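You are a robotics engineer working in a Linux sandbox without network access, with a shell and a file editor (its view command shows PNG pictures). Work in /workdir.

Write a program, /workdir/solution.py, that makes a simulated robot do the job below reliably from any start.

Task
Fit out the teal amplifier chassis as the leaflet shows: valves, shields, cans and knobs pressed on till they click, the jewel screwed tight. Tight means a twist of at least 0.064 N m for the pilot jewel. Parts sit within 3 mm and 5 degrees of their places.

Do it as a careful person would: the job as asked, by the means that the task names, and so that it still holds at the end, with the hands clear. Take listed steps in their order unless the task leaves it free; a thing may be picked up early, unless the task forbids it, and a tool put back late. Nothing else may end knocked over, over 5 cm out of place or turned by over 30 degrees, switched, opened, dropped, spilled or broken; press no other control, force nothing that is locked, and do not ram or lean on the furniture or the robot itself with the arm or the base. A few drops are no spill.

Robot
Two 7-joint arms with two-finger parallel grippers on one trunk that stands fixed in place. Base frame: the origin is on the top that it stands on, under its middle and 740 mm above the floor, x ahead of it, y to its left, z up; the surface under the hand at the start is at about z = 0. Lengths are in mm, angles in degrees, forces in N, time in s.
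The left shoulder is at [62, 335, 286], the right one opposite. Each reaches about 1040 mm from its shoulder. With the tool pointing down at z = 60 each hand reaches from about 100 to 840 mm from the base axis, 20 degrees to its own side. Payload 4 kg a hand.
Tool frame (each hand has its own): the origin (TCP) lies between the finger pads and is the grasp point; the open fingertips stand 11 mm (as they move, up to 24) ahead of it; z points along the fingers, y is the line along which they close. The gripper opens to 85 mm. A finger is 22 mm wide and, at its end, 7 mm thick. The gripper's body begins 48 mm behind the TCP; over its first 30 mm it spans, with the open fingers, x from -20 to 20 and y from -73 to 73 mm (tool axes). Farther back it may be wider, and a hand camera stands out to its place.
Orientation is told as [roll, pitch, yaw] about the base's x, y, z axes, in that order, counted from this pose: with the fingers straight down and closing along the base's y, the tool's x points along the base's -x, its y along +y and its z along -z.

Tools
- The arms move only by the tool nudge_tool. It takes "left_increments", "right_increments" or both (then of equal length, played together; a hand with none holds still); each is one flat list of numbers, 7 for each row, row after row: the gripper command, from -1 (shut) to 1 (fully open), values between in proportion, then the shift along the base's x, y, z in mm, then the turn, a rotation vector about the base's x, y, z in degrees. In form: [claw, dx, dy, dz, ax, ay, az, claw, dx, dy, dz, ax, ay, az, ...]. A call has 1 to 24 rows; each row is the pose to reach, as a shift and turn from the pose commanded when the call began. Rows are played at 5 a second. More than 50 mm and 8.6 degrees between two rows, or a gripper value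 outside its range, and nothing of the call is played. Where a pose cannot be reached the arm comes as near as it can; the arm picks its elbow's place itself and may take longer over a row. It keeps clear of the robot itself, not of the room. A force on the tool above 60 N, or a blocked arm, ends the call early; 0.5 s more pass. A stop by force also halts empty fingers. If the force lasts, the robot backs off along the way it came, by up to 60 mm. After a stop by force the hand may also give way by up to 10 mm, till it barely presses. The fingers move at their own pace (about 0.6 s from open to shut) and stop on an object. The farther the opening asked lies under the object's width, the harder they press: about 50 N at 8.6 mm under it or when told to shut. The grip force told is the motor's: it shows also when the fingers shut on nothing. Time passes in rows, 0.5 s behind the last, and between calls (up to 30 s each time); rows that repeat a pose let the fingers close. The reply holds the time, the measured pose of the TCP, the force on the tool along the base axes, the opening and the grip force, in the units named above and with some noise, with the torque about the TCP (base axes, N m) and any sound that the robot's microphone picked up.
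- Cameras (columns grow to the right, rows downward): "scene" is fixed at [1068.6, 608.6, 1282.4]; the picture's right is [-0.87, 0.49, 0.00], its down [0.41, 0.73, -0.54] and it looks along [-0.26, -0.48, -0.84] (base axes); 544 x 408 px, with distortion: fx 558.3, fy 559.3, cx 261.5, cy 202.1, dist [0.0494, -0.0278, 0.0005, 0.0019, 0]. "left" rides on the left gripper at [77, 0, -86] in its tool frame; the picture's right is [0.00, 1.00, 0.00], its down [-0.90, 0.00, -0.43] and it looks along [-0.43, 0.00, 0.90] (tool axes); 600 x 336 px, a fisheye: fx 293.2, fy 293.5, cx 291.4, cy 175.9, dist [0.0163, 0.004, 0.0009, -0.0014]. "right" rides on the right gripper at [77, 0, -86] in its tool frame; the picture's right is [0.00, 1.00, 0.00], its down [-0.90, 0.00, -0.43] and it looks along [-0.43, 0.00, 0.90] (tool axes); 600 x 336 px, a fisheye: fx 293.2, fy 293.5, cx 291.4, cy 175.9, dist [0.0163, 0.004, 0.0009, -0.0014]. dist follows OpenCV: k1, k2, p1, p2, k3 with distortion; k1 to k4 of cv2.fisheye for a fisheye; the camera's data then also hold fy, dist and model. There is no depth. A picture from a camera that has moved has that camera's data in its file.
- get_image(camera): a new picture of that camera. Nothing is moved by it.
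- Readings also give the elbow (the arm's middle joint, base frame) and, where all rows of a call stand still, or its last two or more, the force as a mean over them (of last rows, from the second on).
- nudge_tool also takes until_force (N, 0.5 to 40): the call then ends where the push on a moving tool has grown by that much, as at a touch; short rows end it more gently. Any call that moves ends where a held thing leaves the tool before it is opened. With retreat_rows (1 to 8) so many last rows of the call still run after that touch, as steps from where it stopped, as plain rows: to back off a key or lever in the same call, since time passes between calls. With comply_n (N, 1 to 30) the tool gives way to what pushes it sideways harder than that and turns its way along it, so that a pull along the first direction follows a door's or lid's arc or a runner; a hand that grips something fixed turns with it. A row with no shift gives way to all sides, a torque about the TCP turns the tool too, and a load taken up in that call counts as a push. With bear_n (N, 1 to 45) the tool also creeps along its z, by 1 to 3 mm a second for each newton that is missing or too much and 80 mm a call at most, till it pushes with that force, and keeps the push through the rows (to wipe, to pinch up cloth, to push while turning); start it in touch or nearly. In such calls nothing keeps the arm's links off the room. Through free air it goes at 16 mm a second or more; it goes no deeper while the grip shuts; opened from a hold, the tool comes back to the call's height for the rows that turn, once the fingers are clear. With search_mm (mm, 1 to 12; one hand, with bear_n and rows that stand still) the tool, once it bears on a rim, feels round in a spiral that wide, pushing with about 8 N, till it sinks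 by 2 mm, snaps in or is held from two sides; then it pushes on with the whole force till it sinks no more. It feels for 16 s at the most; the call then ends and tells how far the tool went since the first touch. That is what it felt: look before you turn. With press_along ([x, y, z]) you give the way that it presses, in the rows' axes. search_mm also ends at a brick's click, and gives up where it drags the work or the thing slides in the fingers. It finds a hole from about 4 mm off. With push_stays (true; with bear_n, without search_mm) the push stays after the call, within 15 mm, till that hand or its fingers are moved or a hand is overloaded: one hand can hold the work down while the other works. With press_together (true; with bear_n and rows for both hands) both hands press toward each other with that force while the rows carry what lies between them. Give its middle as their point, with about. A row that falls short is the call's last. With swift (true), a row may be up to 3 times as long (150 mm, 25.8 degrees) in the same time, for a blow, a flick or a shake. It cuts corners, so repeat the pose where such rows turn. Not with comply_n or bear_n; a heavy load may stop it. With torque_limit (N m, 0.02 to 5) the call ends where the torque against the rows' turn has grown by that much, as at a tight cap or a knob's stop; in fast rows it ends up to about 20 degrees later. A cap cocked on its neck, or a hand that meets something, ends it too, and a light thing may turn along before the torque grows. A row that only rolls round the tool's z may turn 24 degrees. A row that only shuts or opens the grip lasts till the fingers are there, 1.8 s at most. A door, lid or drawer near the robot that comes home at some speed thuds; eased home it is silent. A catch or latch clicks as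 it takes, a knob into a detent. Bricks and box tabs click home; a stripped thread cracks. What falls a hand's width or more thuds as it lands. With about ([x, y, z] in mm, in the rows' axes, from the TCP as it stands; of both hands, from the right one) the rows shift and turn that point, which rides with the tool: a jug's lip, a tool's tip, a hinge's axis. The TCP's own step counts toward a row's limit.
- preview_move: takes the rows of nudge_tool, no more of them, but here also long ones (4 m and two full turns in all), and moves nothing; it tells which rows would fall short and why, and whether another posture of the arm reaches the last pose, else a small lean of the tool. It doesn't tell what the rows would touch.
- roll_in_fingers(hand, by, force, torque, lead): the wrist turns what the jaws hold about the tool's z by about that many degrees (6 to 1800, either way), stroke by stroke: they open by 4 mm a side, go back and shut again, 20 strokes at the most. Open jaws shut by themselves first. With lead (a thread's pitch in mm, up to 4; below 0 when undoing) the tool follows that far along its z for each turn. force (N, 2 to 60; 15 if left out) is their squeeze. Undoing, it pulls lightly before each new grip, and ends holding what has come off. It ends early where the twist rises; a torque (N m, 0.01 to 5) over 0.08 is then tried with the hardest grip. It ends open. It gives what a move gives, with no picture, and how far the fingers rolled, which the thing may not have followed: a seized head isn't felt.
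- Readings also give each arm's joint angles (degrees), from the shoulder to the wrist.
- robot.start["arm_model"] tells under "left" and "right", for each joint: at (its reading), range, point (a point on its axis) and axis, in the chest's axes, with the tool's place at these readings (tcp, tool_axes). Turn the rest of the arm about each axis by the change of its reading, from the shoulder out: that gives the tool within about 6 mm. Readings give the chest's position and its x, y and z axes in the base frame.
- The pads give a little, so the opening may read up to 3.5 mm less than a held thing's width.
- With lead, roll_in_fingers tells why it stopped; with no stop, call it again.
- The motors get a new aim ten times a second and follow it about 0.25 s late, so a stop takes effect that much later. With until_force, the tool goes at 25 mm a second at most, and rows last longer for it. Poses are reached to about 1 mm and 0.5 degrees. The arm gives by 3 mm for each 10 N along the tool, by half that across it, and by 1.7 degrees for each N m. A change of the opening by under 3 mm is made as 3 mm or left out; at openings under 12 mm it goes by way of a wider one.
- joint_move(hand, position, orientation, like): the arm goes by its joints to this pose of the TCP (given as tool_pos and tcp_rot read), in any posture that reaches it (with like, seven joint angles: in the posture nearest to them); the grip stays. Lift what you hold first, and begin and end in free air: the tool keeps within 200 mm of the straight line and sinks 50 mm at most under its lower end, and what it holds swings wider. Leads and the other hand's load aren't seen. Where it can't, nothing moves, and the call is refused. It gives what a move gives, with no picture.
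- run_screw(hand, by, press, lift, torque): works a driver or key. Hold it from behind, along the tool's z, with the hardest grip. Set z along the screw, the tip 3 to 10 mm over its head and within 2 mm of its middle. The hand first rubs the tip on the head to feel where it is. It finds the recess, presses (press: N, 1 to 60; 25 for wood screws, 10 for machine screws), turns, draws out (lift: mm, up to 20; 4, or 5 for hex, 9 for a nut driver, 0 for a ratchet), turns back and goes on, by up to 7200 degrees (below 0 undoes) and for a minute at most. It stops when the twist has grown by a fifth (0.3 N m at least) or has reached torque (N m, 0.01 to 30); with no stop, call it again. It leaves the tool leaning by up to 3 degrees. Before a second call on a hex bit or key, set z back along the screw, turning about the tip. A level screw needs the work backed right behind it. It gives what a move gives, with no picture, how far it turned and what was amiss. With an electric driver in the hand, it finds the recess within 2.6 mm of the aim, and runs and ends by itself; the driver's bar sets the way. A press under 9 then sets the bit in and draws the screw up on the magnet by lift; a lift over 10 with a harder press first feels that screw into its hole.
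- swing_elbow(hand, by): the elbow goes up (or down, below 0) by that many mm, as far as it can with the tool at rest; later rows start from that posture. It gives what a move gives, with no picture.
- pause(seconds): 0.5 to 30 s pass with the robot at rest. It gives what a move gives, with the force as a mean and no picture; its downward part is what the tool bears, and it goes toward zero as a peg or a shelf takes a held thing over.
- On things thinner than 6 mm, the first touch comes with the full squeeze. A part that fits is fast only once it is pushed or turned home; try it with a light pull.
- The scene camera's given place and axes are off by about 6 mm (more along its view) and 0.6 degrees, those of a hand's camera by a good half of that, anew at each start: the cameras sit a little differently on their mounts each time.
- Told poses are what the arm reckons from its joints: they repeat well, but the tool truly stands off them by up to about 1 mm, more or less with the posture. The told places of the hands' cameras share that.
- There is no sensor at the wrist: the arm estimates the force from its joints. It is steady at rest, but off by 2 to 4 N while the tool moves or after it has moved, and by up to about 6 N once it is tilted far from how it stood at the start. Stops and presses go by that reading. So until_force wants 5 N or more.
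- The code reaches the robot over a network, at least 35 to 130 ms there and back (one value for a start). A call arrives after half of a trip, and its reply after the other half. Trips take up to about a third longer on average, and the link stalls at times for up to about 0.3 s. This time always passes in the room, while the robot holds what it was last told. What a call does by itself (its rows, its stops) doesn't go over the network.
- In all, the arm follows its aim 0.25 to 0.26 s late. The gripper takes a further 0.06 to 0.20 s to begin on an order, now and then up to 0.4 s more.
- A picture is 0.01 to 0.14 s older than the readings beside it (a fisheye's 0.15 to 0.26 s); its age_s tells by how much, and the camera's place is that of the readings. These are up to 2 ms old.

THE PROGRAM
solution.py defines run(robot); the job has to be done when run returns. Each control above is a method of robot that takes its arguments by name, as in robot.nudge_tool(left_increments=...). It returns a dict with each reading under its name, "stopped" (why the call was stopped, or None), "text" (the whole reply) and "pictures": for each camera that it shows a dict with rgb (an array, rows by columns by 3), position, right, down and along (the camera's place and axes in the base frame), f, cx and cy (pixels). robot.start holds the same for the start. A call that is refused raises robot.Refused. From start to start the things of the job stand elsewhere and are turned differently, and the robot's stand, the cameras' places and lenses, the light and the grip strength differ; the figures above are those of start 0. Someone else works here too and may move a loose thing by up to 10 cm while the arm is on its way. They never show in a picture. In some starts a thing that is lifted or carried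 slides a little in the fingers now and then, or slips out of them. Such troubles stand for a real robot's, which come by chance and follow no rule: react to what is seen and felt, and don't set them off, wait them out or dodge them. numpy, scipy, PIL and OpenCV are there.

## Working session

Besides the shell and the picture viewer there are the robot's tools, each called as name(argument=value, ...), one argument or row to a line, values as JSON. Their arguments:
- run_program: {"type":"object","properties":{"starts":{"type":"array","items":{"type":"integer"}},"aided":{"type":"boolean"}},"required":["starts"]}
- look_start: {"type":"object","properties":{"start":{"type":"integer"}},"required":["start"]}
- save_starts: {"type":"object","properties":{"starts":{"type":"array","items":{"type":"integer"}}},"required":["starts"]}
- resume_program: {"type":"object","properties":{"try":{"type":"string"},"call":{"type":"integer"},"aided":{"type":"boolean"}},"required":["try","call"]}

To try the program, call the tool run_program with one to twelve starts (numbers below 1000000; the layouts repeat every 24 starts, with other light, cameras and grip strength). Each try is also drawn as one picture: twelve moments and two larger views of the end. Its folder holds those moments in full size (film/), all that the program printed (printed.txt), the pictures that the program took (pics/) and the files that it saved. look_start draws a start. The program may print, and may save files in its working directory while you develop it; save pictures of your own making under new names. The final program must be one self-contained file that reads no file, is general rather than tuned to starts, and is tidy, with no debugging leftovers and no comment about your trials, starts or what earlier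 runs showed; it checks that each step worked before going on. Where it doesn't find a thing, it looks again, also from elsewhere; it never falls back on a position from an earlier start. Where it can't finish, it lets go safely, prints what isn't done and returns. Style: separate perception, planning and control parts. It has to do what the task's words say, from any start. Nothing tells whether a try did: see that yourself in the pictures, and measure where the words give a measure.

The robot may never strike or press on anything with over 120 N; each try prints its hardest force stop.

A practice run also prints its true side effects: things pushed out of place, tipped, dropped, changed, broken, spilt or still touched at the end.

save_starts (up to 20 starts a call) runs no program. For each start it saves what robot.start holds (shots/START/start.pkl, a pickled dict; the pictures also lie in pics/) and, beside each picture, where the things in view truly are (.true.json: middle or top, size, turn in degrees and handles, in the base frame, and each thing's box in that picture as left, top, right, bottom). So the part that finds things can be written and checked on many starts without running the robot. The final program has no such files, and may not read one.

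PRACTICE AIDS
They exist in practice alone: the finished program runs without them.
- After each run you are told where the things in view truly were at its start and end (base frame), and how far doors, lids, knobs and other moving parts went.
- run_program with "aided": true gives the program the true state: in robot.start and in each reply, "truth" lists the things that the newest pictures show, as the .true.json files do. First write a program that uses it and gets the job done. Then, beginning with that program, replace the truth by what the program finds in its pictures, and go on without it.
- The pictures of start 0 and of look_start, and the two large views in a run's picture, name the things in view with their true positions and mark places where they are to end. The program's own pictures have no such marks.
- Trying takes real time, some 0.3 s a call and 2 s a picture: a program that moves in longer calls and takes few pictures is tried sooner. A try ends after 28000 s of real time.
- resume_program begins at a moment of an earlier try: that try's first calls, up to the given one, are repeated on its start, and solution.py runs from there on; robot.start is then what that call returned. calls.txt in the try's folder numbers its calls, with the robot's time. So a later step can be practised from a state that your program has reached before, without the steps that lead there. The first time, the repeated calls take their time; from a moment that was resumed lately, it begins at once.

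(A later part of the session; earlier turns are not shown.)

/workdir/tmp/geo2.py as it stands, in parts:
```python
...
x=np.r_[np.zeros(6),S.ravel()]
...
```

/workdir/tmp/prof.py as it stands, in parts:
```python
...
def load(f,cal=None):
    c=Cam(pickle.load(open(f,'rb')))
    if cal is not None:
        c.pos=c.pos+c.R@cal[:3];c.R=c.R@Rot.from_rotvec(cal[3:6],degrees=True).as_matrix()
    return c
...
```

run_program(
  starts=[13,14,15,16,17,18,19,20,21,22,23],
  aided=true,
)

```text
start 13: the program ran to its end; ended at 170 s after 85 calls; force stops 0; side effects: none; picture: runs/012_start13/film.png
truly, at the start (base frame, mm): valve amplifier chassis middle [533.0, -16.0, 62.0], turned -99.0 degrees; small valve middle [594.0, 280.0, 22.0], turned -95.0 degrees; small valve middle [523.0, 392.0, 10.0], turned -102.0 degrees; small valve middle [594.0, 336.0, 22.0], turned 35.0 degrees; valve shield middle [625.0, 220.0, 43.0], turned -90.0 degrees; valve shield middle [629.0, 370.0, 13.0], turned -48.0 degrees; valve shield middle [528.0, -452.0, 13.0], turned 135.0 degrees; power valve middle [737.0, -317.0, 30.0], turned -109.0 degrees; power valve middle [408.0, 311.0, 24.0], turned 146.0 degrees; rectifier valve middle [727.0, -239.0, 28.0], turned 97.0 degrees; capacitor can middle [341.0, -292.0, 16.0], turned 13.0 degrees; capacitor can middle [364.0, -193.0, 16.0], turned -62.0 degrees; control knob middle [666.0, -419.0, 22.0], turned 115.0 degrees; control knob middle [646.0, -327.0, 22.0], turned -4.0 degrees; control knob middle [674.0, 249.0, 22.0], turned -87.0 degrees; control knob middle [700.0, 152.0, 22.0], turned 24.0 degrees
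truly, at the end (base frame, mm): valve amplifier chassis middle [533.0, -16.0, 62.0], turned -99.0 degrees; small valve middle [594.0, 280.0, 22.0], turned -95.0 degrees; small valve middle [523.0, 392.0, 10.0], turned -102.0 degrees; small valve middle [594.0, 336.0, 22.0], turned 35.0 degrees; valve shield middle [625.0, 220.0, 43.0], turned -90.0 degrees; valve shield middle [629.0, 370.0, 13.0], turned -48.0 degrees; valve shield middle [528.0, -452.0, 13.0], turned 135.0 degrees; power valve middle [737.0, -317.0, 30.0], turned -109.0 degrees; power valve middle [408.0, 311.0, 24.0], turned 146.0 degrees; rectifier valve middle [727.0, -239.0, 28.0], turned 97.0 degrees; capacitor can middle [341.0, -292.0, 16.0], turned 13.0 degrees; capacitor can middle [364.0, -193.0, 16.0], turned -62.0 degrees; control knob middle [666.0, -419.0, 22.0], turned 115.0 degrees; control knob middle [646.0, -327.0, 22.0], turned -4.0 degrees; control knob middle [674.0, 249.0, 22.0], turned -87.0 degrees; control knob middle [700.0, 152.0, 22.0], turned 24.0 degrees
37

start 14: the program ran to its end; ended at 161 s after 86 calls; force stops 0; side effects: none; picture: runs/012_start14/film.png
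truly, at the start (base frame, mm): valve amplifier chassis middle [595.0, -16.0, 62.0], turned 79.0 degrees; small valve middle [512.0, 308.0, 22.0], turned -22.0 degrees; small valve middle [674.0, 255.0, 22.0], turned -93.0 degrees; small valve middle [585.0, 297.0, 22.0], turned -141.0 degrees; valve shield middle [446.0, 365.0, 18.0], turned 133.0 degrees; valve shield middle [647.0, 324.0, 25.0], turned -164.0 degrees; valve shield middle [578.0, -282.0, 25.0], turned -156.0 degrees; power valve middle [383.0, -305.0, 18.0], turned 114.0 degrees; power valve middle [475.0, 220.0, 60.0], turned -90.0 degrees; rectifier valve middle [722.0, -326.0, 28.0], turned -42.0 degrees; capacitor can middle [436.0, -489.0, 16.0], turned 44.0 degrees; capacitor can middle [657.0, -379.0, 28.0], turned 13.0 degrees; control knob middle [566.0, -455.0, 12.0], turned -56.0 degrees; control knob middle [762.0, -425.0, 15.0], turned 47.0 degrees; control knob middle [700.0, 220.0, 22.0], turned -90.0 degrees; control knob middle [575.0, 360.0, 10.0], turned 147.0 degrees
truly, at the end (base frame, mm): valve amplifier chassis middle [595.0, -16.0, 62.0], turned 79.0 degrees; small valve middle [512.0, 308.0, 22.0], turned -22.0 degrees; small valve middle [674.0, 255.0, 22.0], turned -93.0 degrees; small valve middle [585.0, 297.0, 22.0], turned -141.0 degrees; valve shield middle [446.0, 365.0, 18.0], turned 133.0 degrees; valve shield middle [647.0, 324.0, 25.0], turned -164.0 degrees; valve shield middle [578.0, -282.0, 25.0], turned -156.0 degrees; power valve middle [383.0, -305.0, 18.0], turned 114.0 degrees; power valve middle [475.0, 220.0, 60.0], turned -90.0 degrees; rectifier valve middle [722.0, -326.0, 28.0], turned -42.0 degrees; capacitor can middle [436.0, -489.0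, 16.0], turned 44.0 degrees; capacitor can middle [657.0, -379.0, 28.0], turned 13.0 degrees; control knob middle [566.0, -455.0, 12.0], turned -56.0 degrees; control knob middle [762.0, -425.0, 15.0], turned 47.0 degrees; control knob middle [700.0, 220.0, 22.0], turned -90.0 degrees; control knob middle [575.0, 360.0, 10.0], turned 147.0 degrees
39

start 15: the program ran to its end; ended at 149 s after 85 calls; force stops 0; side effects: none; picture: runs/012_start15/film.png
truly, at the start (base frame, mm): valve amplifier chassis middle [666.0, 1.0, 62.0], turned -91.0 degrees; small valve middle [496.0, 423.0, 10.0], turned 50.0 degrees; small valve middle [612.0, 226.0, 22.0], turned 107.0 degrees; small valve middle [532.0, 381.0, 22.0], turned 124.0 degrees; valve shield middle [697.0, 280.0, 25.0], turned -56.0 degrees; valve shield middle [651.0, 369.0, 25.0], turned -73.0 degrees; valve shield middle [569.0, -358.0, 25.0], turned 3.0 degrees; power valve middle [438.0, -180.0, 18.0], turned 177.0 degrees; power valve middle [525.0, 270.0, 60.0], turned -90.0 degrees; rectifier valve middle [424.0, -274.0, 16.0], turned -138.0 degrees; capacitor can middle [768.0, -297.0, 28.0], turned -7.0 degrees; capacitor can middle [493.0, -338.0, 28.0], turned 14.0 degrees; control knob middle [546.0, -409.0, 10.0], turned 43.0 degrees; control knob middle [792.0, -396.0, 10.0], turned 21.0 degrees; control knob middle [700.0, 232.0, 22.0], turned -66.0 degrees; control knob middle [727.0, 425.0, 12.0], turned 180.0 degrees
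truly, at the end (base frame, mm): valve amplifier chassis middle [666.0, 1.0, 62.0], turned -91.0 degrees; small valve middle [496.0, 423.0, 10.0], turned 50.0 degrees; small valve middle [612.0, 226.0, 22.0], turned 107.0 degrees; small valve middle [532.0, 381.0, 22.0], turned 124.0 degrees; valve shield middle [697.0, 280.0, 25.0], turned -56.0 degrees; valve shield middle [651.0, 369.0, 25.0], turned -73.0 degrees; valve shield middle [569.0, -358.0, 25.0], turned 3.0 degrees; power valve middle [438.0, -180.0, 18.0], turned 177.0 degrees; power valve middle [525.0, 270.0, 60.0], turned -90.0 degrees; rectifier valve middle [424.0, -274.0, 16.0], turned -138.0 degrees; capacitor can middle [768.0, -297.0, 28.0], turned -7.0 degrees; capacitor can middle [493.0, -338.0, 28.0], turned 14.0 degrees; control knob middle [546.0, -409.0, 10.0], turned 43.0 degrees; control knob middle [792.0, -396.0, 10.0], turned 21.0 degrees; control knob middle [700.0, 232.0, 22.0], turned -66.0 degrees; control knob middle [727.0, 425.0, 12.0], turned 180.0 degrees
38

start 16: the program ran to its end; ended at 150 s after 88 calls; force stops 0; side effects: none; picture: runs/012_start16/film.png
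truly, at the start (base frame, mm): valve amplifier chassis middle [674.0, 55.0, 62.0], turned -168.0 degrees; small valve middle [701.0, 261.0, 22.0], turned 106.0 degrees; small valve middle [691.0, 390.0, 22.0], turned -66.0 degrees; small valve middle [568.0, 262.0, 22.0], turned -92.0 degrees; valve shield middle [633.0, 272.0, 25.0], turned -98.0 degrees; valve shield middle [538.0, 454.0, 21.0], turned 178.0 degrees; valve shield middle [751.0, -260.0, 25.0], turned -137.0 degrees; power valve middle [733.0, -340.0, 18.0], turned -91.0 degrees; power valve middle [755.0, 406.0, 30.0], turned -19.0 degrees; rectifier valve middle [642.0, -365.0, 16.0], turned -80.0 degrees; capacitor can middle [747.0, -144.0, 28.0], turned -139.0 degrees; capacitor can middle [826.0, -213.0, 28.0], turned -94.0 degrees; control knob middle [539.0, -182.0, 22.0], turned 30.0 degrees; control knob middle [531.0, -353.0, 10.0], turned -40.0 degrees; control knob middle [643.0, 468.0, 10.0], turned 150.0 degrees; control knob middle [772.0, 304.0, 22.0], turned -54.0 degrees
truly, at the end (base frame, mm): valve amplifier chassis middle [674.0, 55.0, 62.0], turned -168.0 degrees; small valve middle [701.0, 261.0, 22.0], turned 106.0 degrees; small valve middle [691.0, 390.0, 22.0], turned -66.0 degrees; small valve middle [568.0, 262.0, 22.0], turned -92.0 degrees; valve shield middle [633.0, 272.0, 25.0], turned -98.0 degrees; valve shield middle [538.0, 454.0, 21.0], turned 178.0 degrees; valve shield middle [751.0, -260.0, 25.0], turned -137.0 degrees; power valve middle [733.0, -340.0, 18.0], turned -91.0 degrees; power valve middle [755.0, 406.0, 30.0], turned -19.0 degrees; rectifier valve middle [642.0, -365.0, 16.0], turned -80.0 degrees; capacitor can middle [747.0, -144.0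, 28.0], turned -139.0 degrees; capacitor can middle [826.0, -213.0, 28.0], turned -94.0 degrees; control knob middle [539.0, -182.0, 22.0], turned 30.0 degrees; control knob middle [531.0, -353.0, 10.0], turned -40.0 degrees; control knob middle [643.0, 468.0, 10.0], turned 150.0 degrees; control knob middle [772.0, 304.0, 22.0], turned -54.0 degrees
40

start 17: the program ran to its end; ended at 158 s after 85 calls; force stops 0; side effects: none; picture: runs/012_start17/film.png
truly, at the start (base frame, mm): valve amplifier chassis middle [567.0, 51.0, 62.0], turned -4.0 degrees; small valve middle [443.0, 327.0, 22.0], turned 71.0 degrees; small valve middle [594.0, 357.0, 10.0], turned -113.0 degrees; small valve middle [608.0, 194.0, 22.0], turned 84.0 degrees; valve shield middle [585.0, 250.0, 25.0], turned 133.0 degrees; valve shield middle [665.0, 261.0, 25.0], turned 88.0 degrees; valve shield middle [544.0, -257.0, 25.0], turned -119.0 degrees; power valve middle [625.0, -465.0, 20.0], turned 179.0 degrees; power valve middle [475.0, 220.0, 60.0], turned -90.0 degrees; rectifier valve middle [332.0, -257.0, 16.0], turned -8.0 degrees; capacitor can middle [739.0, -449.0, 16.0], turned -147.0 degrees; capacitor can middle [442.0, -347.0, 27.0], turned -94.0 degrees; control knob middle [503.0, -330.0, 22.0], turned 5.0 degrees; control knob middle [490.0, -442.0, 12.0], turned 178.0 degrees; control knob middle [520.0, 360.0, 10.0], turned -159.0 degrees; control knob middle [703.0, 360.0, 10.0], turned 139.0 degrees
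truly, at the end (base frame, mm): valve amplifier chassis middle [567.0, 51.0, 62.0], turned -4.0 degrees; small valve middle [443.0, 327.0, 22.0], turned 71.0 degrees; small valve middle [594.0, 357.0, 10.0], turned -113.0 degrees; small valve middle [608.0, 194.0, 22.0], turned 84.0 degrees; valve shield middle [585.0, 250.0, 25.0], turned 133.0 degrees; valve shield middle [665.0, 261.0, 25.0], turned 88.0 degrees; valve shield middle [544.0, -257.0, 25.0], turned -119.0 degrees; power valve middle [625.0, -465.0, 20.0], turned 179.0 degrees; power valve middle [475.0, 220.0, 60.0], turned -90.0 degrees; rectifier valve middle [332.0, -257.0, 16.0], turned -8.0 degrees; capacitor can middle [739.0, -449.0, 16.0], turned -147.0 degrees; capacitor can middle [442.0, -347.0, 27.0], turned -94.0 degrees; control knob middle [503.0, -330.0, 22.0], turned 5.0 degrees; control knob middle [490.0, -442.0, 12.0], turned 178.0 degrees; control knob middle [520.0, 360.0, 10.0], turned -159.0 degrees; control knob middle [703.0, 360.0, 10.0], turned 139.0 degrees
39

start 18: the program ran to its end; ended at 163 s after 85 calls; force stops 0; side effects: none; picture: runs/012_start18/film.png
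truly, at the start (base frame, mm): valve amplifier chassis middle [615.0, 10.0, 62.0], turned 90.0 degrees; small valve middle [574.0, 418.0, 10.0], turned 61.0 degrees; small valve middle [647.0, 234.0, 22.0], turned 56.0 degrees; small valve middle [497.0, 424.0, 10.0], turned 151.0 degrees; valve shield middle [607.0, 219.0, 25.0], turned -113.0 degrees; valve shield middle [645.0, 369.0, 25.0], turned -140.0 degrees; valve shield middle [585.0, -293.0, 25.0], turned -92.0 degrees; power valve middle [519.0, -440.0, 18.0], turned -82.0 degrees; power valve middle [525.0, 270.0, 60.0], turned -90.0 degrees; rectifier valve middle [736.0, -388.0, 16.0], turned 88.0 degrees; capacitor can middle [356.0, -221.0, 16.0], turned 153.0 degrees; capacitor can middle [465.0, -209.0, 23.0], turned 147.0 degrees; control knob middle [552.0, -219.0, 22.0], turned -137.0 degrees; control knob middle [814.0, -196.0, 15.0], turned -23.0 degrees; control knob middle [751.0, 253.0, 22.0], turned 55.0 degrees; control knob middle [720.0, 339.0, 22.0], turned -5.0 degrees
truly, at the end (base frame, mm): valve amplifier chassis middle [615.0, 10.0, 62.0], turned 90.0 degrees; small valve middle [574.0, 418.0, 10.0], turned 61.0 degrees; small valve middle [647.0, 234.0, 22.0], turned 56.0 degrees; small valve middle [497.0, 424.0, 10.0], turned 151.0 degrees; valve shield middle [607.0, 219.0, 25.0], turned -113.0 degrees; valve shield middle [645.0, 369.0, 25.0], turned -140.0 degrees; valve shield middle [585.0, -293.0, 25.0], turned -92.0 degrees; power valve middle [519.0, -440.0, 18.0], turned -82.0 degrees; power valve middle [525.0, 270.0, 60.0], turned -90.0 degrees; rectifier valve middle [736.0, -388.0, 16.0], turned 88.0 degrees; capacitor can middle [356.0, -221.0, 16.0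], turned 153.0 degrees; capacitor can middle [465.0, -209.0, 23.0], turned 147.0 degrees; control knob middle [552.0, -219.0, 22.0], turned -137.0 degrees; control knob middle [814.0, -196.0, 15.0], turned -23.0 degrees; control knob middle [751.0, 253.0, 22.0], turned 55.0 degrees; control knob middle [720.0, 339.0, 22.0], turned -5.0 degrees
38

start 19: the program ran to its end; ended at 160 s after 88 calls; force stops 0; side effects: none; picture: runs/012_start19/film.png
truly, at the start (base frame, mm): valve amplifier chassis middle [644.0, 25.0, 62.0], turned 175.0 degrees; small valve middle [550.0, 261.0, 22.0], turned 13.0 degrees; small valve middle [753.0, 180.0, 22.0], turned -3.0 degrees; small valve middle [724.0, 221.0, 22.0], turned -22.0 degrees; valve shield middle [560.0, 364.0, 19.0], turned 21.0 degrees; valve shield middle [662.0, 330.0, 25.0], turned 143.0 degrees; valve shield middle [554.0, -453.0, 13.0], turned -48.0 degrees; power valve middle [832.0, -276.0, 21.0], turned -90.0 degrees; power valve middle [610.0, 385.0, 18.0], turned 85.0 degrees; rectifier valve middle [452.0, -242.0, 16.0], turned -150.0 degrees; capacitor can middle [458.0, -301.0, 21.0], turned -132.0 degrees; capacitor can middle [647.0, -276.0, 28.0], turned 180.0 degrees; control knob middle [816.0, -241.0, 10.0], turned 125.0 degrees; control knob middle [727.0, -419.0, 22.0], turned -67.0 degrees; control knob middle [564.0, 208.0, 22.0], turned 134.0 degrees; control knob middle [700.0, 275.0, 22.0], turned 81.0 degrees
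truly, at the end (base frame, mm): valve amplifier chassis middle [644.0, 25.0, 62.0], turned 175.0 degrees; small valve middle [550.0, 261.0, 22.0], turned 13.0 degrees; small valve middle [753.0, 180.0, 22.0], turned -3.0 degrees; small valve middle [724.0, 221.0, 22.0], turned -22.0 degrees; valve shield middle [560.0, 364.0, 19.0], turned 21.0 degrees; valve shield middle [662.0, 330.0, 25.0], turned 143.0 degrees; valve shield middle [554.0, -453.0, 13.0], turned -48.0 degrees; power valve middle [832.0, -276.0, 21.0], turned -90.0 degrees; power valve middle [610.0, 385.0, 18.0], turned 85.0 degrees; rectifier valve middle [452.0, -242.0, 16.0], turned -150.0 degrees; capacitor can middle [458.0, -301.0, 21.0], turned -132.0 degrees; capacitor can middle [647.0, -276.0, 28.0], turned 180.0 degrees; control knob middle [816.0, -241.0, 10.0], turned 125.0 degrees; control knob middle [727.0, -419.0, 22.0], turned -67.0 degrees; control knob middle [564.0, 208.0, 22.0], turned 134.0 degrees; control knob middle [700.0, 275.0, 22.0], turned 81.0 degrees
40

start 20: the program ran to its end; ended at 149 s after 84 calls; force stops 0; side effects: none; picture: runs/012_start20/film.png
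truly, at the start (base frame, mm): valve amplifier chassis middle [535.0, -63.0, 62.0], turned -96.0 degrees; small valve middle [444.0, 365.0, 12.0], turned 151.0 degrees; small valve middle [603.0, 368.0, 10.0], turned 38.0 degrees; small valve middle [515.0, 321.0, 22.0], turned 31.0 degrees; valve shield middle [689.0, 225.0, 25.0], turned 110.0 degrees; valve shield middle [435.0, 282.0, 25.0], turned 168.0 degrees; valve shield middle [624.0, -323.0, 25.0], turned -91.0 degrees; power valve middle [475.0, -375.0, 60.0], turned -90.0 degrees; power valve middle [475.0, 220.0, 60.0], turned -90.0 degrees; rectifier valve middle [342.0, -282.0, 16.0], turned -32.0 degrees; capacitor can middle [765.0, -442.0, 16.0], turned 78.0 degrees; capacitor can middle [492.0, -453.0, 16.0], turned 124.0 degrees; control knob middle [672.0, -464.0, 10.0], turned 83.0 degrees; control knob middle [767.0, -268.0, 10.0], turned -134.0 degrees; control knob middle [633.0, 364.0, 10.0], turned 45.0 degrees; control knob middle [697.0, 159.0, 22.0], turned -9.0 degrees
truly, at the end (base frame, mm): valve amplifier chassis middle [535.0, -63.0, 62.0], turned -96.0 degrees; small valve middle [444.0, 365.0, 12.0], turned 151.0 degrees; small valve middle [603.0, 368.0, 10.0], turned 38.0 degrees; small valve middle [515.0, 321.0, 22.0], turned 31.0 degrees; valve shield middle [689.0, 225.0, 25.0], turned 110.0 degrees; valve shield middle [435.0, 282.0, 25.0], turned 168.0 degrees; valve shield middle [624.0, -323.0, 25.0], turned -91.0 degrees; power valve middle [475.0, -375.0, 60.0], turned -90.0 degrees; power valve middle [475.0, 220.0, 60.0], turned -90.0 degrees; rectifier valve middle [342.0, -282.0, 16.0], turned -32.0 degrees; capacitor can middle [765.0, -442.0, 16.0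], turned 78.0 degrees; capacitor can middle [492.0, -453.0, 16.0], turned 124.0 degrees; control knob middle [672.0, -464.0, 10.0], turned 83.0 degrees; control knob middle [767.0, -268.0, 10.0], turned -134.0 degrees; control knob middle [633.0, 364.0, 10.0], turned 45.0 degrees; control knob middle [697.0, 159.0, 22.0], turned -9.0 degrees
38

start 21: the program ran to its end; ended at 144 s after 85 calls; force stops 0; side effects: none; picture: runs/012_start21/film.png
truly, at the start (base frame, mm): valve amplifier chassis middle [615.0, -40.0, 62.0], turned 90.0 degrees; small valve middle [574.0, 257.0, 22.0], turned 148.0 degrees; small valve middle [713.0, 279.0, 22.0], turned -6.0 degrees; small valve middle [690.0, 232.0, 22.0], turned 23.0 degrees; valve shield middle [683.0, 376.0, 15.0], turned -165.0 degrees; valve shield middle [511.0, 355.0, 21.0], turned 132.0 degrees; valve shield middle [705.0, -422.0, 25.0], turned -83.0 degrees; power valve middle [706.0, -461.0, 18.0], turned 88.0 degrees; power valve middle [525.0, 220.0, 60.0], turned -90.0 degrees; rectifier valve middle [773.0, -368.0, 28.0], turned 112.0 degrees; capacitor can middle [553.0, -348.0, 28.0], turned 25.0 degrees; capacitor can middle [425.0, -370.0, 16.0], turned -151.0 degrees; control knob middle [568.0, -272.0, 22.0], turned -130.0 degrees; control knob middle [812.0, -265.0, 16.0], turned 169.0 degrees; control knob middle [751.0, 323.0, 22.0], turned 142.0 degrees; control knob middle [689.0, 187.0, 22.0], turned -7.0 degrees
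truly, at the end (base frame, mm): valve amplifier chassis middle [615.0, -40.0, 62.0], turned 90.0 degrees; small valve middle [574.0, 257.0, 22.0], turned 148.0 degrees; small valve middle [713.0, 279.0, 22.0], turned -6.0 degrees; small valve middle [690.0, 232.0, 22.0], turned 23.0 degrees; valve shield middle [683.0, 376.0, 15.0], turned -165.0 degrees; valve shield middle [511.0, 355.0, 21.0], turned 132.0 degrees; valve shield middle [705.0, -422.0, 25.0], turned -83.0 degrees; power valve middle [706.0, -461.0, 18.0], turned 88.0 degrees; power valve middle [525.0, 220.0, 60.0], turned -90.0 degrees; rectifier valve middle [773.0, -368.0, 28.0], turned 112.0 degrees; capacitor can middle [553.0, -348.0, 28.0], turned 25.0 degrees; capacitor can middle [425.0, -370.0, 16.0], turned -151.0 degrees; control knob middle [568.0, -272.0, 22.0], turned -130.0 degrees; control knob middle [812.0, -265.0, 16.0], turned 169.0 degrees; control knob middle [751.0, 323.0, 22.0], turned 142.0 degrees; control knob middle [689.0, 187.0, 22.0], turned -7.0 degrees
39

start 22: the program ran to its end; ended at 150 s after 87 calls; force stops 0; side effects: none; picture: runs/012_start22/film.png
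truly, at the start (base frame, mm): valve amplifier chassis middle [615.0, -77.0, 62.0], turned 86.0 degrees; small valve middle [702.0, 199.0, 22.0], turned -24.0 degrees; small valve middle [662.0, 281.0, 22.0], turned -108.0 degrees; small valve middle [438.0, 169.0, 22.0], turned -98.0 degrees; valve shield middle [577.0, 173.0, 25.0], turned -43.0 degrees; valve shield middle [520.0, 340.0, 25.0], turned 28.0 degrees; valve shield middle [623.0, -457.0, 15.0], turned -179.0 degrees; power valve middle [632.0, -314.0, 30.0], turned 161.0 degrees; power valve middle [649.0, 154.0, 30.0], turned -28.0 degrees; rectifier valve middle [362.0, -290.0, 16.0], turned 36.0 degrees; capacitor can middle [456.0, -443.0, 21.0], turned -91.0 degrees; capacitor can middle [383.0, -364.0, 16.0], turned -119.0 degrees; control knob middle [580.0, -358.0, 22.0], turned 65.0 degrees; control knob middle [735.0, -443.0, 10.0], turned -170.0 degrees; control knob middle [507.0, 159.0, 22.0], turned -147.0 degrees; control knob middle [644.0, 354.0, 16.0], turned 45.0 degrees
truly, at the end (base frame, mm): valve amplifier chassis middle [615.0, -77.0, 62.0], turned 86.0 degrees; small valve middle [702.0, 199.0, 22.0], turned -24.0 degrees; small valve middle [662.0, 281.0, 22.0], turned -108.0 degrees; small valve middle [438.0, 169.0, 22.0], turned -98.0 degrees; valve shield middle [577.0, 173.0, 25.0], turned -43.0 degrees; valve shield middle [520.0, 340.0, 25.0], turned 28.0 degrees; valve shield middle [623.0, -457.0, 15.0], turned -179.0 degrees; power valve middle [632.0, -314.0, 30.0], turned 161.0 degrees; power valve middle [649.0, 154.0, 30.0], turned -28.0 degrees; rectifier valve middle [362.0, -290.0, 16.0], turned 36.0 degrees; capacitor can middle [456.0, -443.0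, 21.0], turned -91.0 degrees; capacitor can middle [383.0, -364.0, 16.0], turned -119.0 degrees; control knob middle [580.0, -358.0, 22.0], turned 65.0 degrees; control knob middle [735.0, -443.0, 10.0], turned -170.0 degrees; control knob middle [507.0, 159.0, 22.0], turned -147.0 degrees; control knob middle [644.0, 354.0, 16.0], turned 45.0 degrees
40

start 23: the program ran to its end; ended at 152 s after 88 calls; force stops 0; side effects: none; picture: runs/012_start23/film.png
truly, at the start (base frame, mm): valve amplifier chassis middle [627.0, 27.0, 62.0], turned 66.0 degrees; small valve middle [584.0, 409.0, 15.0], turned 28.0 degrees; small valve middle [524.0, 405.0, 16.0], turned 143.0 degrees; small valve middle [748.0, 380.0, 22.0], turned 1.0 degrees; valve shield middle [624.0, 364.0, 25.0], turned -115.0 degrees; valve shield middle [683.0, 412.0, 13.0], turned -178.0 degrees; valve shield middle [622.0, -273.0, 25.0], turned 134.0 degrees; power valve middle [653.0, -408.0, 25.0], turned -65.0 degrees; power valve middle [525.0, 270.0, 60.0], turned -90.0 degrees; rectifier valve middle [729.0, -282.0, 28.0], turned -174.0 degrees; capacitor can middle [784.0, -393.0, 16.0], turned 56.0 degrees; capacitor can middle [486.0, -411.0, 16.0], turned -156.0 degrees; control knob middle [579.0, -369.0, 22.0], turned -2.0 degrees; control knob middle [814.0, -228.0, 10.0], turned 84.0 degrees; control knob middle [617.0, 301.0, 22.0], turned -90.0 degrees; control knob middle [701.0, 357.0, 22.0], turned 79.0 degrees
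truly, at the end (base frame, mm): valve amplifier chassis middle [627.0, 27.0, 62.0], turned 66.0 degrees; small valve middle [584.0, 409.0, 15.0], turned 28.0 degrees; small valve middle [524.0, 405.0, 16.0], turned 143.0 degrees; small valve middle [748.0, 380.0, 22.0], turned 1.0 degrees; valve shield middle [624.0, 364.0, 25.0], turned -115.0 degrees; valve shield middle [683.0, 412.0, 13.0], turned -178.0 degrees; valve shield middle [622.0, -273.0, 25.0], turned 134.0 degrees; power valve middle [653.0, -408.0, 25.0], turned -65.0 degrees; power valve middle [525.0, 270.0, 60.0], turned -90.0 degrees; rectifier valve middle [729.0, -282.0, 28.0], turned -174.0 degrees; capacitor can middle [784.0, -393.0, 16.0], turned 56.0 degrees; capacitor can middle [486.0, -411.0, 16.0], turned -156.0 degrees; control knob middle [579.0, -369.0, 22.0], turned -2.0 degrees; control knob middle [814.0, -228.0, 10.0], turned 84.0 degrees; control knob middle [617.0, 301.0, 22.0], turned -90.0 degrees; control knob middle [701.0, 357.0, 22.0], turned 79.0 degrees
40
```

```bash
cd /workdir && python3 -c "
import pickle
s=pickle.load(open('runs/011_start2/shots.pkl','rb'))
print({k:(v if k not in('rgb','truth') else None) for k,v in s[0].items()})
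print(s[0]['truth'][:3])
print([len(x['truth']) for x in s])
"
```

```text
{'position': array([577.1, 396.7, 161.4]), 'right': array([0.4219, 0.7038, 0.5715]), 'down': array([ 0.5659, -0.6969,  0.4406]), 'along': array([ 0.7084,  0.1374, -0.6924]), 'f': 293.2, 'cx': 291.4, 'cy': 175.9, 'fy': 293.5, 'dist': array([ 0.0163,  0.004 ,  0.0009, -0.0014]), 'model': 'fisheye', 'age_s': 0.236, 'rgb': None, 'side': 'left', 'tool': array([[-8.15953280e-01,  4.20443680e-01,  3.96796368e-01,
         6.75500000e+02],
       [ 5.69216892e-01,  7.04253222e-01,  4.24287084e-01,
         3.89500000e+02],
       [-1.01056297e-01,  5.72061633e-01, -8.13961371e-01,
         9.90000000e+01],
       [ 0.00000000e+00,  0.00000000e+00,  0.00000000e+00,
         1.00000000e+00]]), 'width': 85.2, 'truth': None, 'time': 7.6}
[{'name': 'valve amplifier chassis', 'centre': [687.0, 79.0, 62.0], 'size': [370.0, 200.0, 100.0], 'yaw': 178.0, 'tilt': 0, 'foot_top_z': [12.0, 112.0]}, {'name': 'small valve', 'centre': [542.0, 397.0, 22.0], 'size': [20.0, 20.0, 55.0], 'yaw': 145.0, 'tilt': 90, 'foot_top_z': [10.0, 34.0]}, {'name': 'small valve', 'centre': [675.0, 452.0, 10.0], 'size': [20.0, 20.0, 55.0], 'yaw': -96.0, 'tilt': 90, 'foot_top_z': [-1.0, 21.0]}]
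[16, 16, 16, 16, 16, 16, 16, 16, 16, 16, 16, 16, 16, 16, 16, 16, 16, 16, 16, 16, 16, 16, 16, 16, 16, 16, 16, 16, 16, 16, 16, 16, 16, 16, 16, 16, 16, 16, 16, 16]
```

```bash
cd /workdir && cat > tmp/ms.py <<'E'
import sys,pickle,cv2,numpy as np
def mont(ims,c,out='tmp/a.png'):
    h=max(i.shape[0] for i in ims);w=max(i.shape[1] for i in ims)
    M=np.zeros(((len(ims)+c-1)//c*h,c*w,3),np.uint8)
    for k,i in enumerate(ims): M[k//c*h:k//c*h+i.shape[0],k%c*w:k%c*w+i.shape[1]]=i
    cv2.imwrite(out,M[...,::-1])
if __name__=='__main__':
    s=pickle.load(open(sys.argv[1]+'/shots.pkl','rb'))
    mont([s[int(i)]['rgb'] for i in sys.argv[2:]],3)
E
python3 tmp/ms.py runs/011_start7 0 2 4 6 10 14 22 26 30 33 36 39
```

```text
(no output)
```

View /workdir/tmp/a.png

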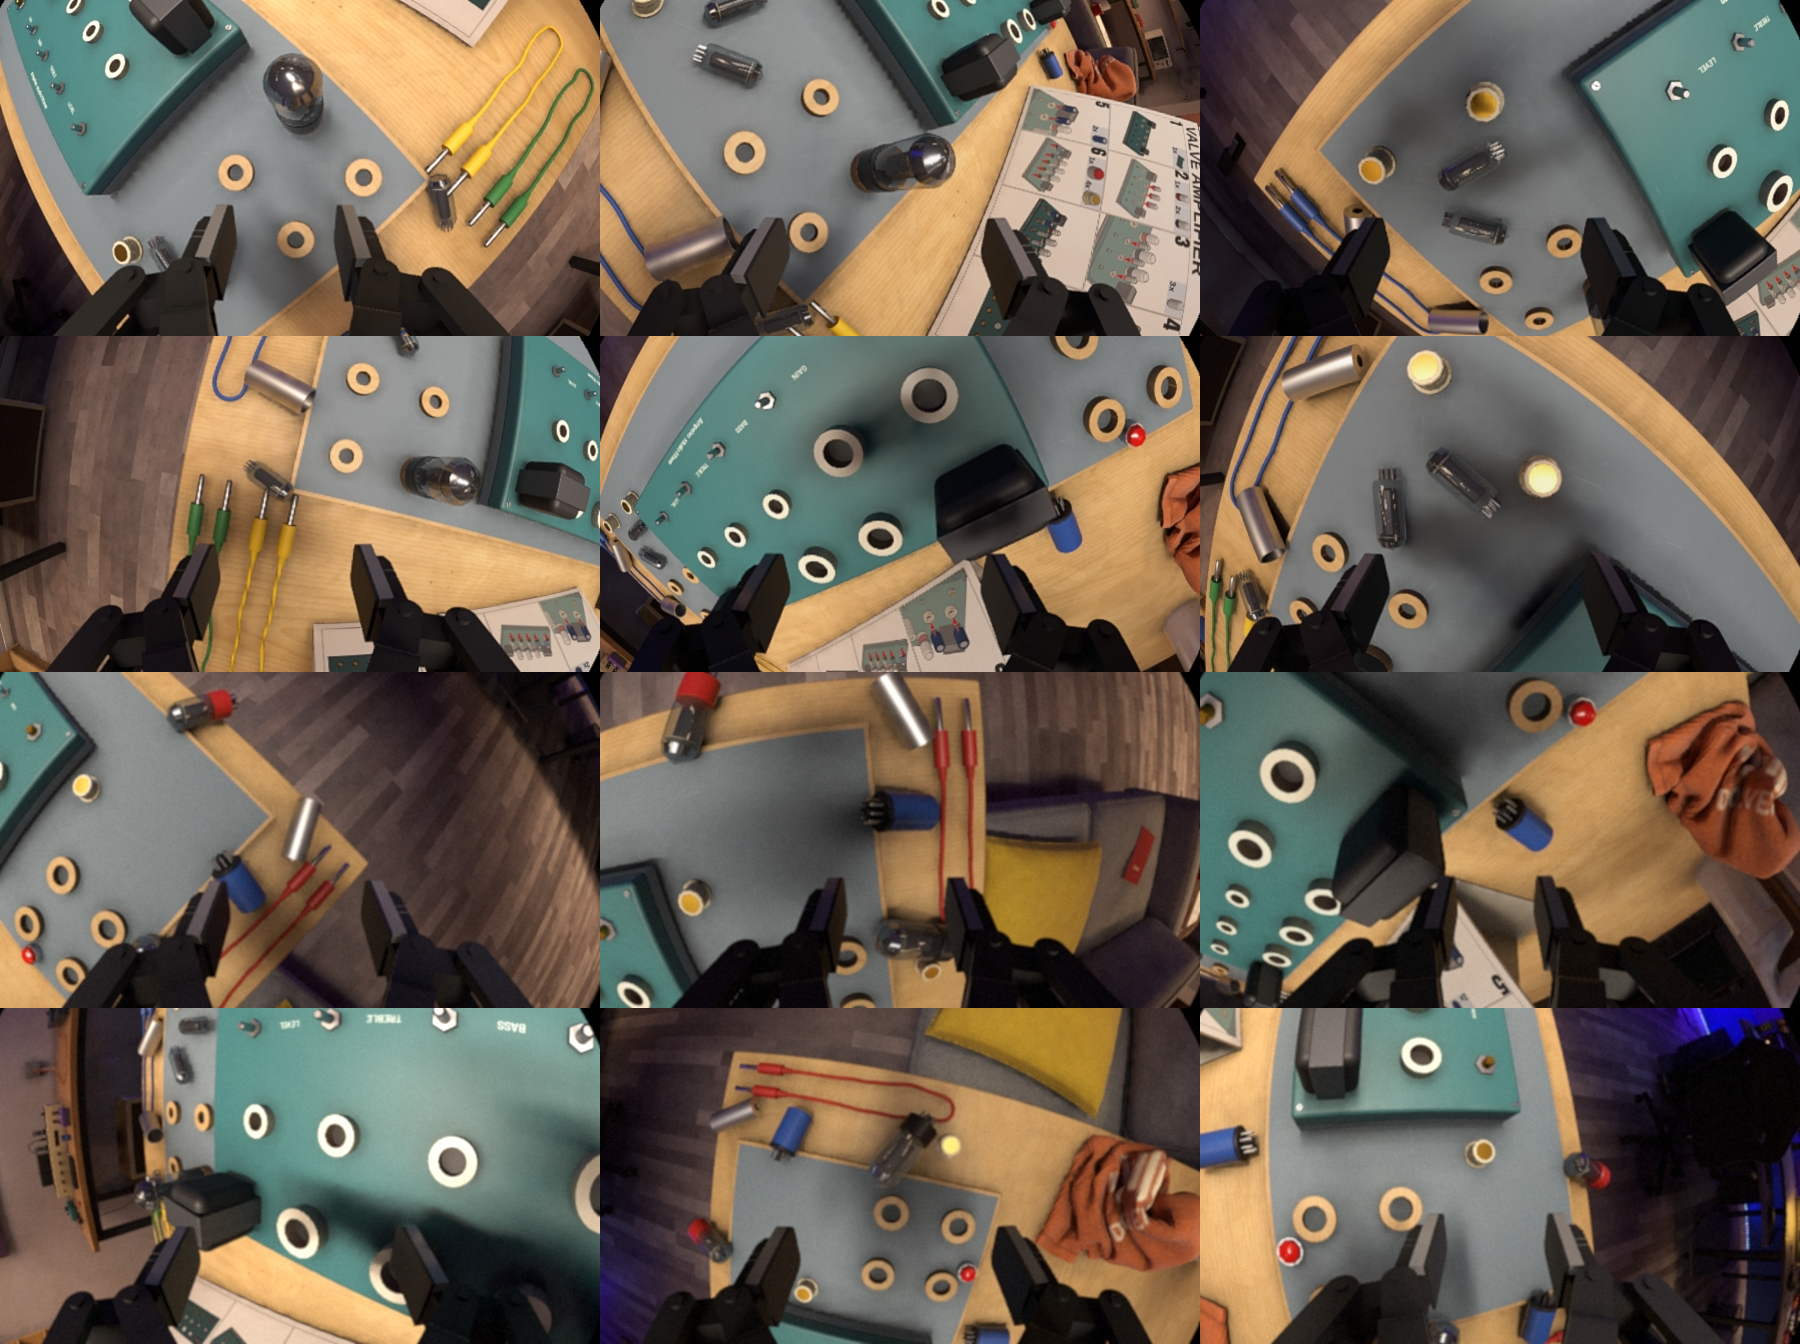

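```bash
cd /workdir && cat tmp/geo2.py tmp/prof.py; python3 -c "
import pickle,glob
for r in sorted(glob.glob('runs/01[0-2]_*'),key=lambda s:int(s.split('start')[1])):
    s=pickle.load(open(r+'/shots.pkl','rb'))
    a=s[0];b=s[-1]
    print(r,len(s),a['f'],a['cx'],a['cy'],a['dist'],b['f'],b['cx'],b['cy'],a['rgb'].shape,sum(any('jewel' in t['name'] for t in x['truth']) for x in s), set(t['name'] for x in s for t in x['truth'])-{'small valve','valve shield','power valve','rectifier valve','capacitor can','control knob','valve amplifier chassis'})
"
```

```text
import sys,glob; sys.path.insert(0,'/workdir/dev')
from cam import *; from ex import *
from scipy.optimize import least_squares
from scipy.ndimage import map_coordinates,gaussian_filter
views=[pickle.load(open(f,'rb')) for f in sorted(glob.glob('runs/005_start0/c*.pkl'))]
cams=[Cam(v) for v in views]
base=[(c.pos.copy(),c.R.copy()) for c in cams]
S=np.array([[-56,62,66,17.5,10],[12,62,66,17.5,10],[80,62,66,17.5,10],[-138,-6,66,17.5,10],[-68,-6,66,17.5,10],[0,0,63,12,6.5],[62,0,63,12,6.5],[124,0,63,12,6.5]],float)
Rz=rot([0,0,1],13);o=np.array([580,24,0.])
th=np.linspace(0,2*np.pi,40,endpoint=False);U=np.stack([np.cos(th),np.sin(th),0*th],-1)
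def setcal(x):
    for c,(p,R) in zip(cams,base):
        c.pos=p+R@x[:3];c.R=R@Rot.from_rotvec(x[3:6],degrees=True).as_matrix()
x=np.r_[np.zeros(6),S.ravel()]
G=[gaussian_filter(np.log(c.rgb[...,0]+20.),.6) for c in cams]
for it,rng in enumerate((5,4,3,2,1.5,1.5)):
    setcal(x);S=x[6:].reshape(-1,5);obs=[]
    for i,c in enumerate(cams):
        for j,s in enumerate(S):
            C=Rz@s[:3]+o
            uc=c.proj(C)
            if not(30<uc[0]<570 and 25<uc[1]<(200 if abs(uc[0]-291)>60 else 290)): continue
            v=unit(c.pos-C)
            if v[2]<.6: continue
            for k,sg in ((3,-1),(4,1)):
                ok=(U@v*sg>-0.02) if k==3 else (U@v>-0.02)   # only silhouette-side edges
                P=C+U[ok]*s[k];a=c.proj(P);b=c.proj(P+U[ok]*.1);n=b-a;n/=np.linalg.norm(n,axis=1,keepdims=True)
                t=np.arange(-rng*1.5,rng*1.5+.01,.1);q=a[:,None]+n[:,None]*t[None,:,None]
                g=np.gradient(map_coordinates(gaussian_filter(c.rgb[...,0].astype(float),.5),[q[...,1],q[...,0]],order=3),axis=1)*sg
                m=g.argmax(1);good=(g.max(1)>1.5)&(m>0)&(m<len(t)-1)
                obs.append((i,j,k,U[ok][good],q[np.arange(len(m)),m][good],n[good]))
    def res(x):
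        setcal(x);S=x[6:].reshape(-1,5)
        return np.concatenate([((cams[i].proj(Rz@S[j,:3]+o+u*S[j,k])-q)*n).sum(1) for i,j,k,u,q,n in obs]+[x[:3]/30,x[3:6]/3])
    r=least_squares(res,x,loss='soft_l1',f_scale=.4);x=r.x
    print(it,len(r.fun),np.median(abs(r.fun)).round(2),x[:6].round(2))
print(x[6:].reshape(-1,5).round(2))
setcal(x);pickle.dump(x[:6],open('tmp/cal0r.pkl','wb'))
out=[]
for z in (58,66):
    acc=0;wt=0
    gx,gy=np.meshgrid(np.arange(-200,200,.25),np.arange(110,-110,-.25));st=[]
    for C in cams:
        uv=C.proj(np.stack([gx,gy,gx*0+z],-1)@Rz.T+o).astype('f4')
        w=((uv[...,1]>0)&(uv[...,1]<215)&(uv[...,0]>0)&(uv[...,0]<599))[...,None]
        acc=acc+w*cv2.remap(C.rgb,uv,None,cv2.INTER_LINEAR).astype('f4');wt=wt+w
    out.append((acc/np.maximum(wt,1)).astype('u1')[...,::-1])
cv2.imwrite('tmp/a.png',out[0])
import sys,glob; sys.path.insert(0,'/workdir/dev')
from cam import *; from ex import *
def load(f,cal=None):
    c=Cam(pickle.load(open(f,'rb')))
    if cal is not None:
        c.pos=c.pos+c.R@cal[:3];c.R=c.R@Rot.from_rotvec(cal[3:6],degrees=True).as_matrix()
    return c
def prof(c,o,a,lo,hi,w,s=8,g=.75):
    o=np.array(o,float);a=unit(a);e=unit(np.cross(a,c.pos-o))
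    gx,gy=np.meshgrid(np.arange(-w,w,1/s),np.arange(hi,lo,-1/s))
    uv=c.proj(o+gx[...,None]*e+gy[...,None]*a).astype('f4')
    im=cv2.remap(c.rgb,uv,None,cv2.INTER_CUBIC)[...,::-1];im=(255*(im/255.)**g).astype('u1').copy()
    for z in range(int(np.ceil(lo/5)*5),int(hi),5):
        y=int((hi-z)*s);cv2.line(im,(0,y),(12,y),(0,255,255),1);cv2.putText(im,str(z),(13,y+4),0,.35,(0,255,255),1)
        for x in range(-int(w//5*5),int(w),5): cv2.circle(im,(int((x+w)*s),y),1,(0,255,0) if x else (0,0,255),-1)
    return im
def hs(ims):
    h=max(i.shape[0] for i in ims);return np.hstack([np.pad(i,((0,h-i.shape[0]),(0,4),(0,0))) for i in ims])
def hd(a,t=90): return [np.cos(np.radians(a))*np.sin(np.radians(t)),np.sin(np.radians(a))*np.sin(np.radians(t)),np.cos(np.radians(t))]
if __name__=='__main__':
    cal=pickle.load(open('tmp/cal0r.pkl','rb'));d='runs/004_start0/'
    ims=[prof(load(d+'pv.pkl',cal),[510,-462,18],hd(46,93),-52,52,24),prof(load(d+'rv.pkl',cal),[614,-441,16],hd(7,93),-52,52,22),
     prof(load(d+'cc.pkl',cal),[567,-335,28],hd(195,91),-52,52,22),prof(load(d+'sh.pkl',cal),[450,-268,25],hd(243),-52,52,20),
     prof(load(d+'sv.pkl'),[671,194,22],hd(262,91),-52,52,18),prof(load(d+'kn2.pkl'),[691,371,12],hd(91,93),-52,52,20)]
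    cv2.imwrite('tmp/a.png',hs(ims))
    Rz=rot([0,0,1],13.42);o=np.array([580,24,0.])+rot([0,0,1],13)@[-.67,1.32,0]
    cs=[load(f,cal) for f in sorted(glob.glob('runs/005_start0/[cr]*.pkl'))+glob.glob(d+'ch*.pkl')]
    ims=[]
    for p,lo,hi,w in ((Rz@[-50,-64,0]+o,45,90,14),(Rz@[-140,-68,0]+o,45,90,16),(Rz@[0,0,0]+o,45,90,16),(Rz@[-72,-6,0]+o,45,90,22),([616,-261,0],0,45,16),([727,-292,0],0,45,18)):
        p=np.array(p,float);q=p+[0,0,lo+15]
        def sc(c):
            u=c.proj(q);v=unit(c.pos-q)
            return (20<u[0]<580 and 20<u[1]<210)*(1-v[2]**2)/np.linalg.norm(c.pos-q)**1.3
        ims.append(prof(max(cs,key=sc),p,[0,0,1],lo,hi,w))
    cv2.imwrite('tmp/b.png',hs(ims))
runs/010_start0 40 293.2 291.4 175.9 [ 0.0163  0.004   0.0009 -0.0014] 293.2 291.4 175.9 (336, 600, 3) 0 set()
runs/010_start1 39 293.2 291.4 175.9 [ 0.0163  0.004   0.0009 -0.0014] 293.2 291.4 175.9 (336, 600, 3) 0 set()
runs/011_start2 40 293.2 291.4 175.9 [ 0.0163  0.004   0.0009 -0.0014] 293.2 291.4 175.9 (336, 600, 3) 0 set()
runs/011_start3 40 293.2 291.4 175.9 [ 0.0163  0.004   0.0009 -0.0014] 293.2 291.4 175.9 (336, 600, 3) 0 set()
runs/011_start4 40 293.2 291.4 175.9 [ 0.0163  0.004   0.0009 -0.0014] 293.2 291.4 175.9 (336, 600, 3) 0 set()
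runs/011_start5 39 293.2 291.4 175.9 [ 0.0163  0.004   0.0009 -0.0014] 293.2 291.4 175.9 (336, 600, 3) 0 set()
runs/011_start6 39 293.2 291.4 175.9 [ 0.0163  0.004   0.0009 -0.0014] 293.2 291.4 175.9 (336, 600, 3) 0 set()
runs/011_start7 40 293.2 291.4 175.9 [ 0.0163  0.004   0.0009 -0.0014] 293.2 291.4 175.9 (336, 600, 3) 0 set()
runs/011_start8 40 293.2 291.4 175.9 [ 0.0163  0.004   0.0009 -0.0014] 293.2 291.4 175.9 (336, 600, 3) 19 {'pilot jewel'}
runs/011_start9 40 293.2 291.4 175.9 [ 0.0163  0.004   0.0009 -0.0014] 293.2 291.4 175.9 (336, 600, 3) 0 set()
runs/011_start10 40 293.2 291.4 175.9 [ 0.0163  0.004   0.0009 -0.0014] 293.2 291.4 175.9 (336, 600, 3) 0 set()
runs/011_start11 38 293.2 291.4 175.9 [ 0.0163  0.004   0.0009 -0.0014] 293.2 291.4 175.9 (336, 600, 3) 0 set()
runs/011_start12 40 293.2 291.4 175.9 [ 0.0163  0.004   0.0009 -0.0014] 293.2 291.4 175.9 (336, 600, 3) 0 set()
runs/012_start13 37 293.2 291.4 175.9 [ 0.0163  0.004   0.0009 -0.0014] 293.2 291.4 175.9 (336, 600, 3) 0 set()
runs/012_start14 39 293.2 291.4 175.9 [ 0.0163  0.004   0.0009 -0.0014] 293.2 291.4 175.9 (336, 600, 3) 0 set()
runs/012_start15 38 293.2 291.4 175.9 [ 0.0163  0.004   0.0009 -0.0014] 293.2 291.4 175.9 (336, 600, 3) 0 set()
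runs/012_start16 40 293.2 291.4 175.9 [ 0.0163  0.004   0.0009 -0.0014] 293.2 291.4 175.9 (336, 600, 3) 0 set()
runs/012_start17 39 293.2 291.4 175.9 [ 0.0163  0.004   0.0009 -0.0014] 293.2 291.4 175.9 (336, 600, 3) 0 set()
runs/012_start18 38 293.2 291.4 175.9 [ 0.0163  0.004   0.0009 -0.0014] 293.2 291.4 175.9 (336, 600, 3) 0 set()
runs/012_start19 40 293.2 291.4 175.9 [ 0.0163  0.004   0.0009 -0.0014] 293.2 291.4 175.9 (336, 600, 3) 0 set()
runs/012_start20 38 293.2 291.4 175.9 [ 0.0163  0.004   0.0009 -0.0014] 293.2 291.4 175.9 (336, 600, 3) 0 set()
runs/012_start21 39 293.2 291.4 175.9 [ 0.0163  0.004   0.0009 -0.0014] 293.2 291.4 175.9 (336, 600, 3) 0 set()
runs/012_start22 40 293.2 291.4 175.9 [ 0.0163  0.004   0.0009 -0.0014] 293.2 291.4 175.9 (336, 600, 3) 0 set()
runs/012_start23 40 293.2 291.4 175.9 [ 0.0163  0.004   0.0009 -0.0014] 293.2 291.4 175.9 (336, 600, 3) 0 set()
```

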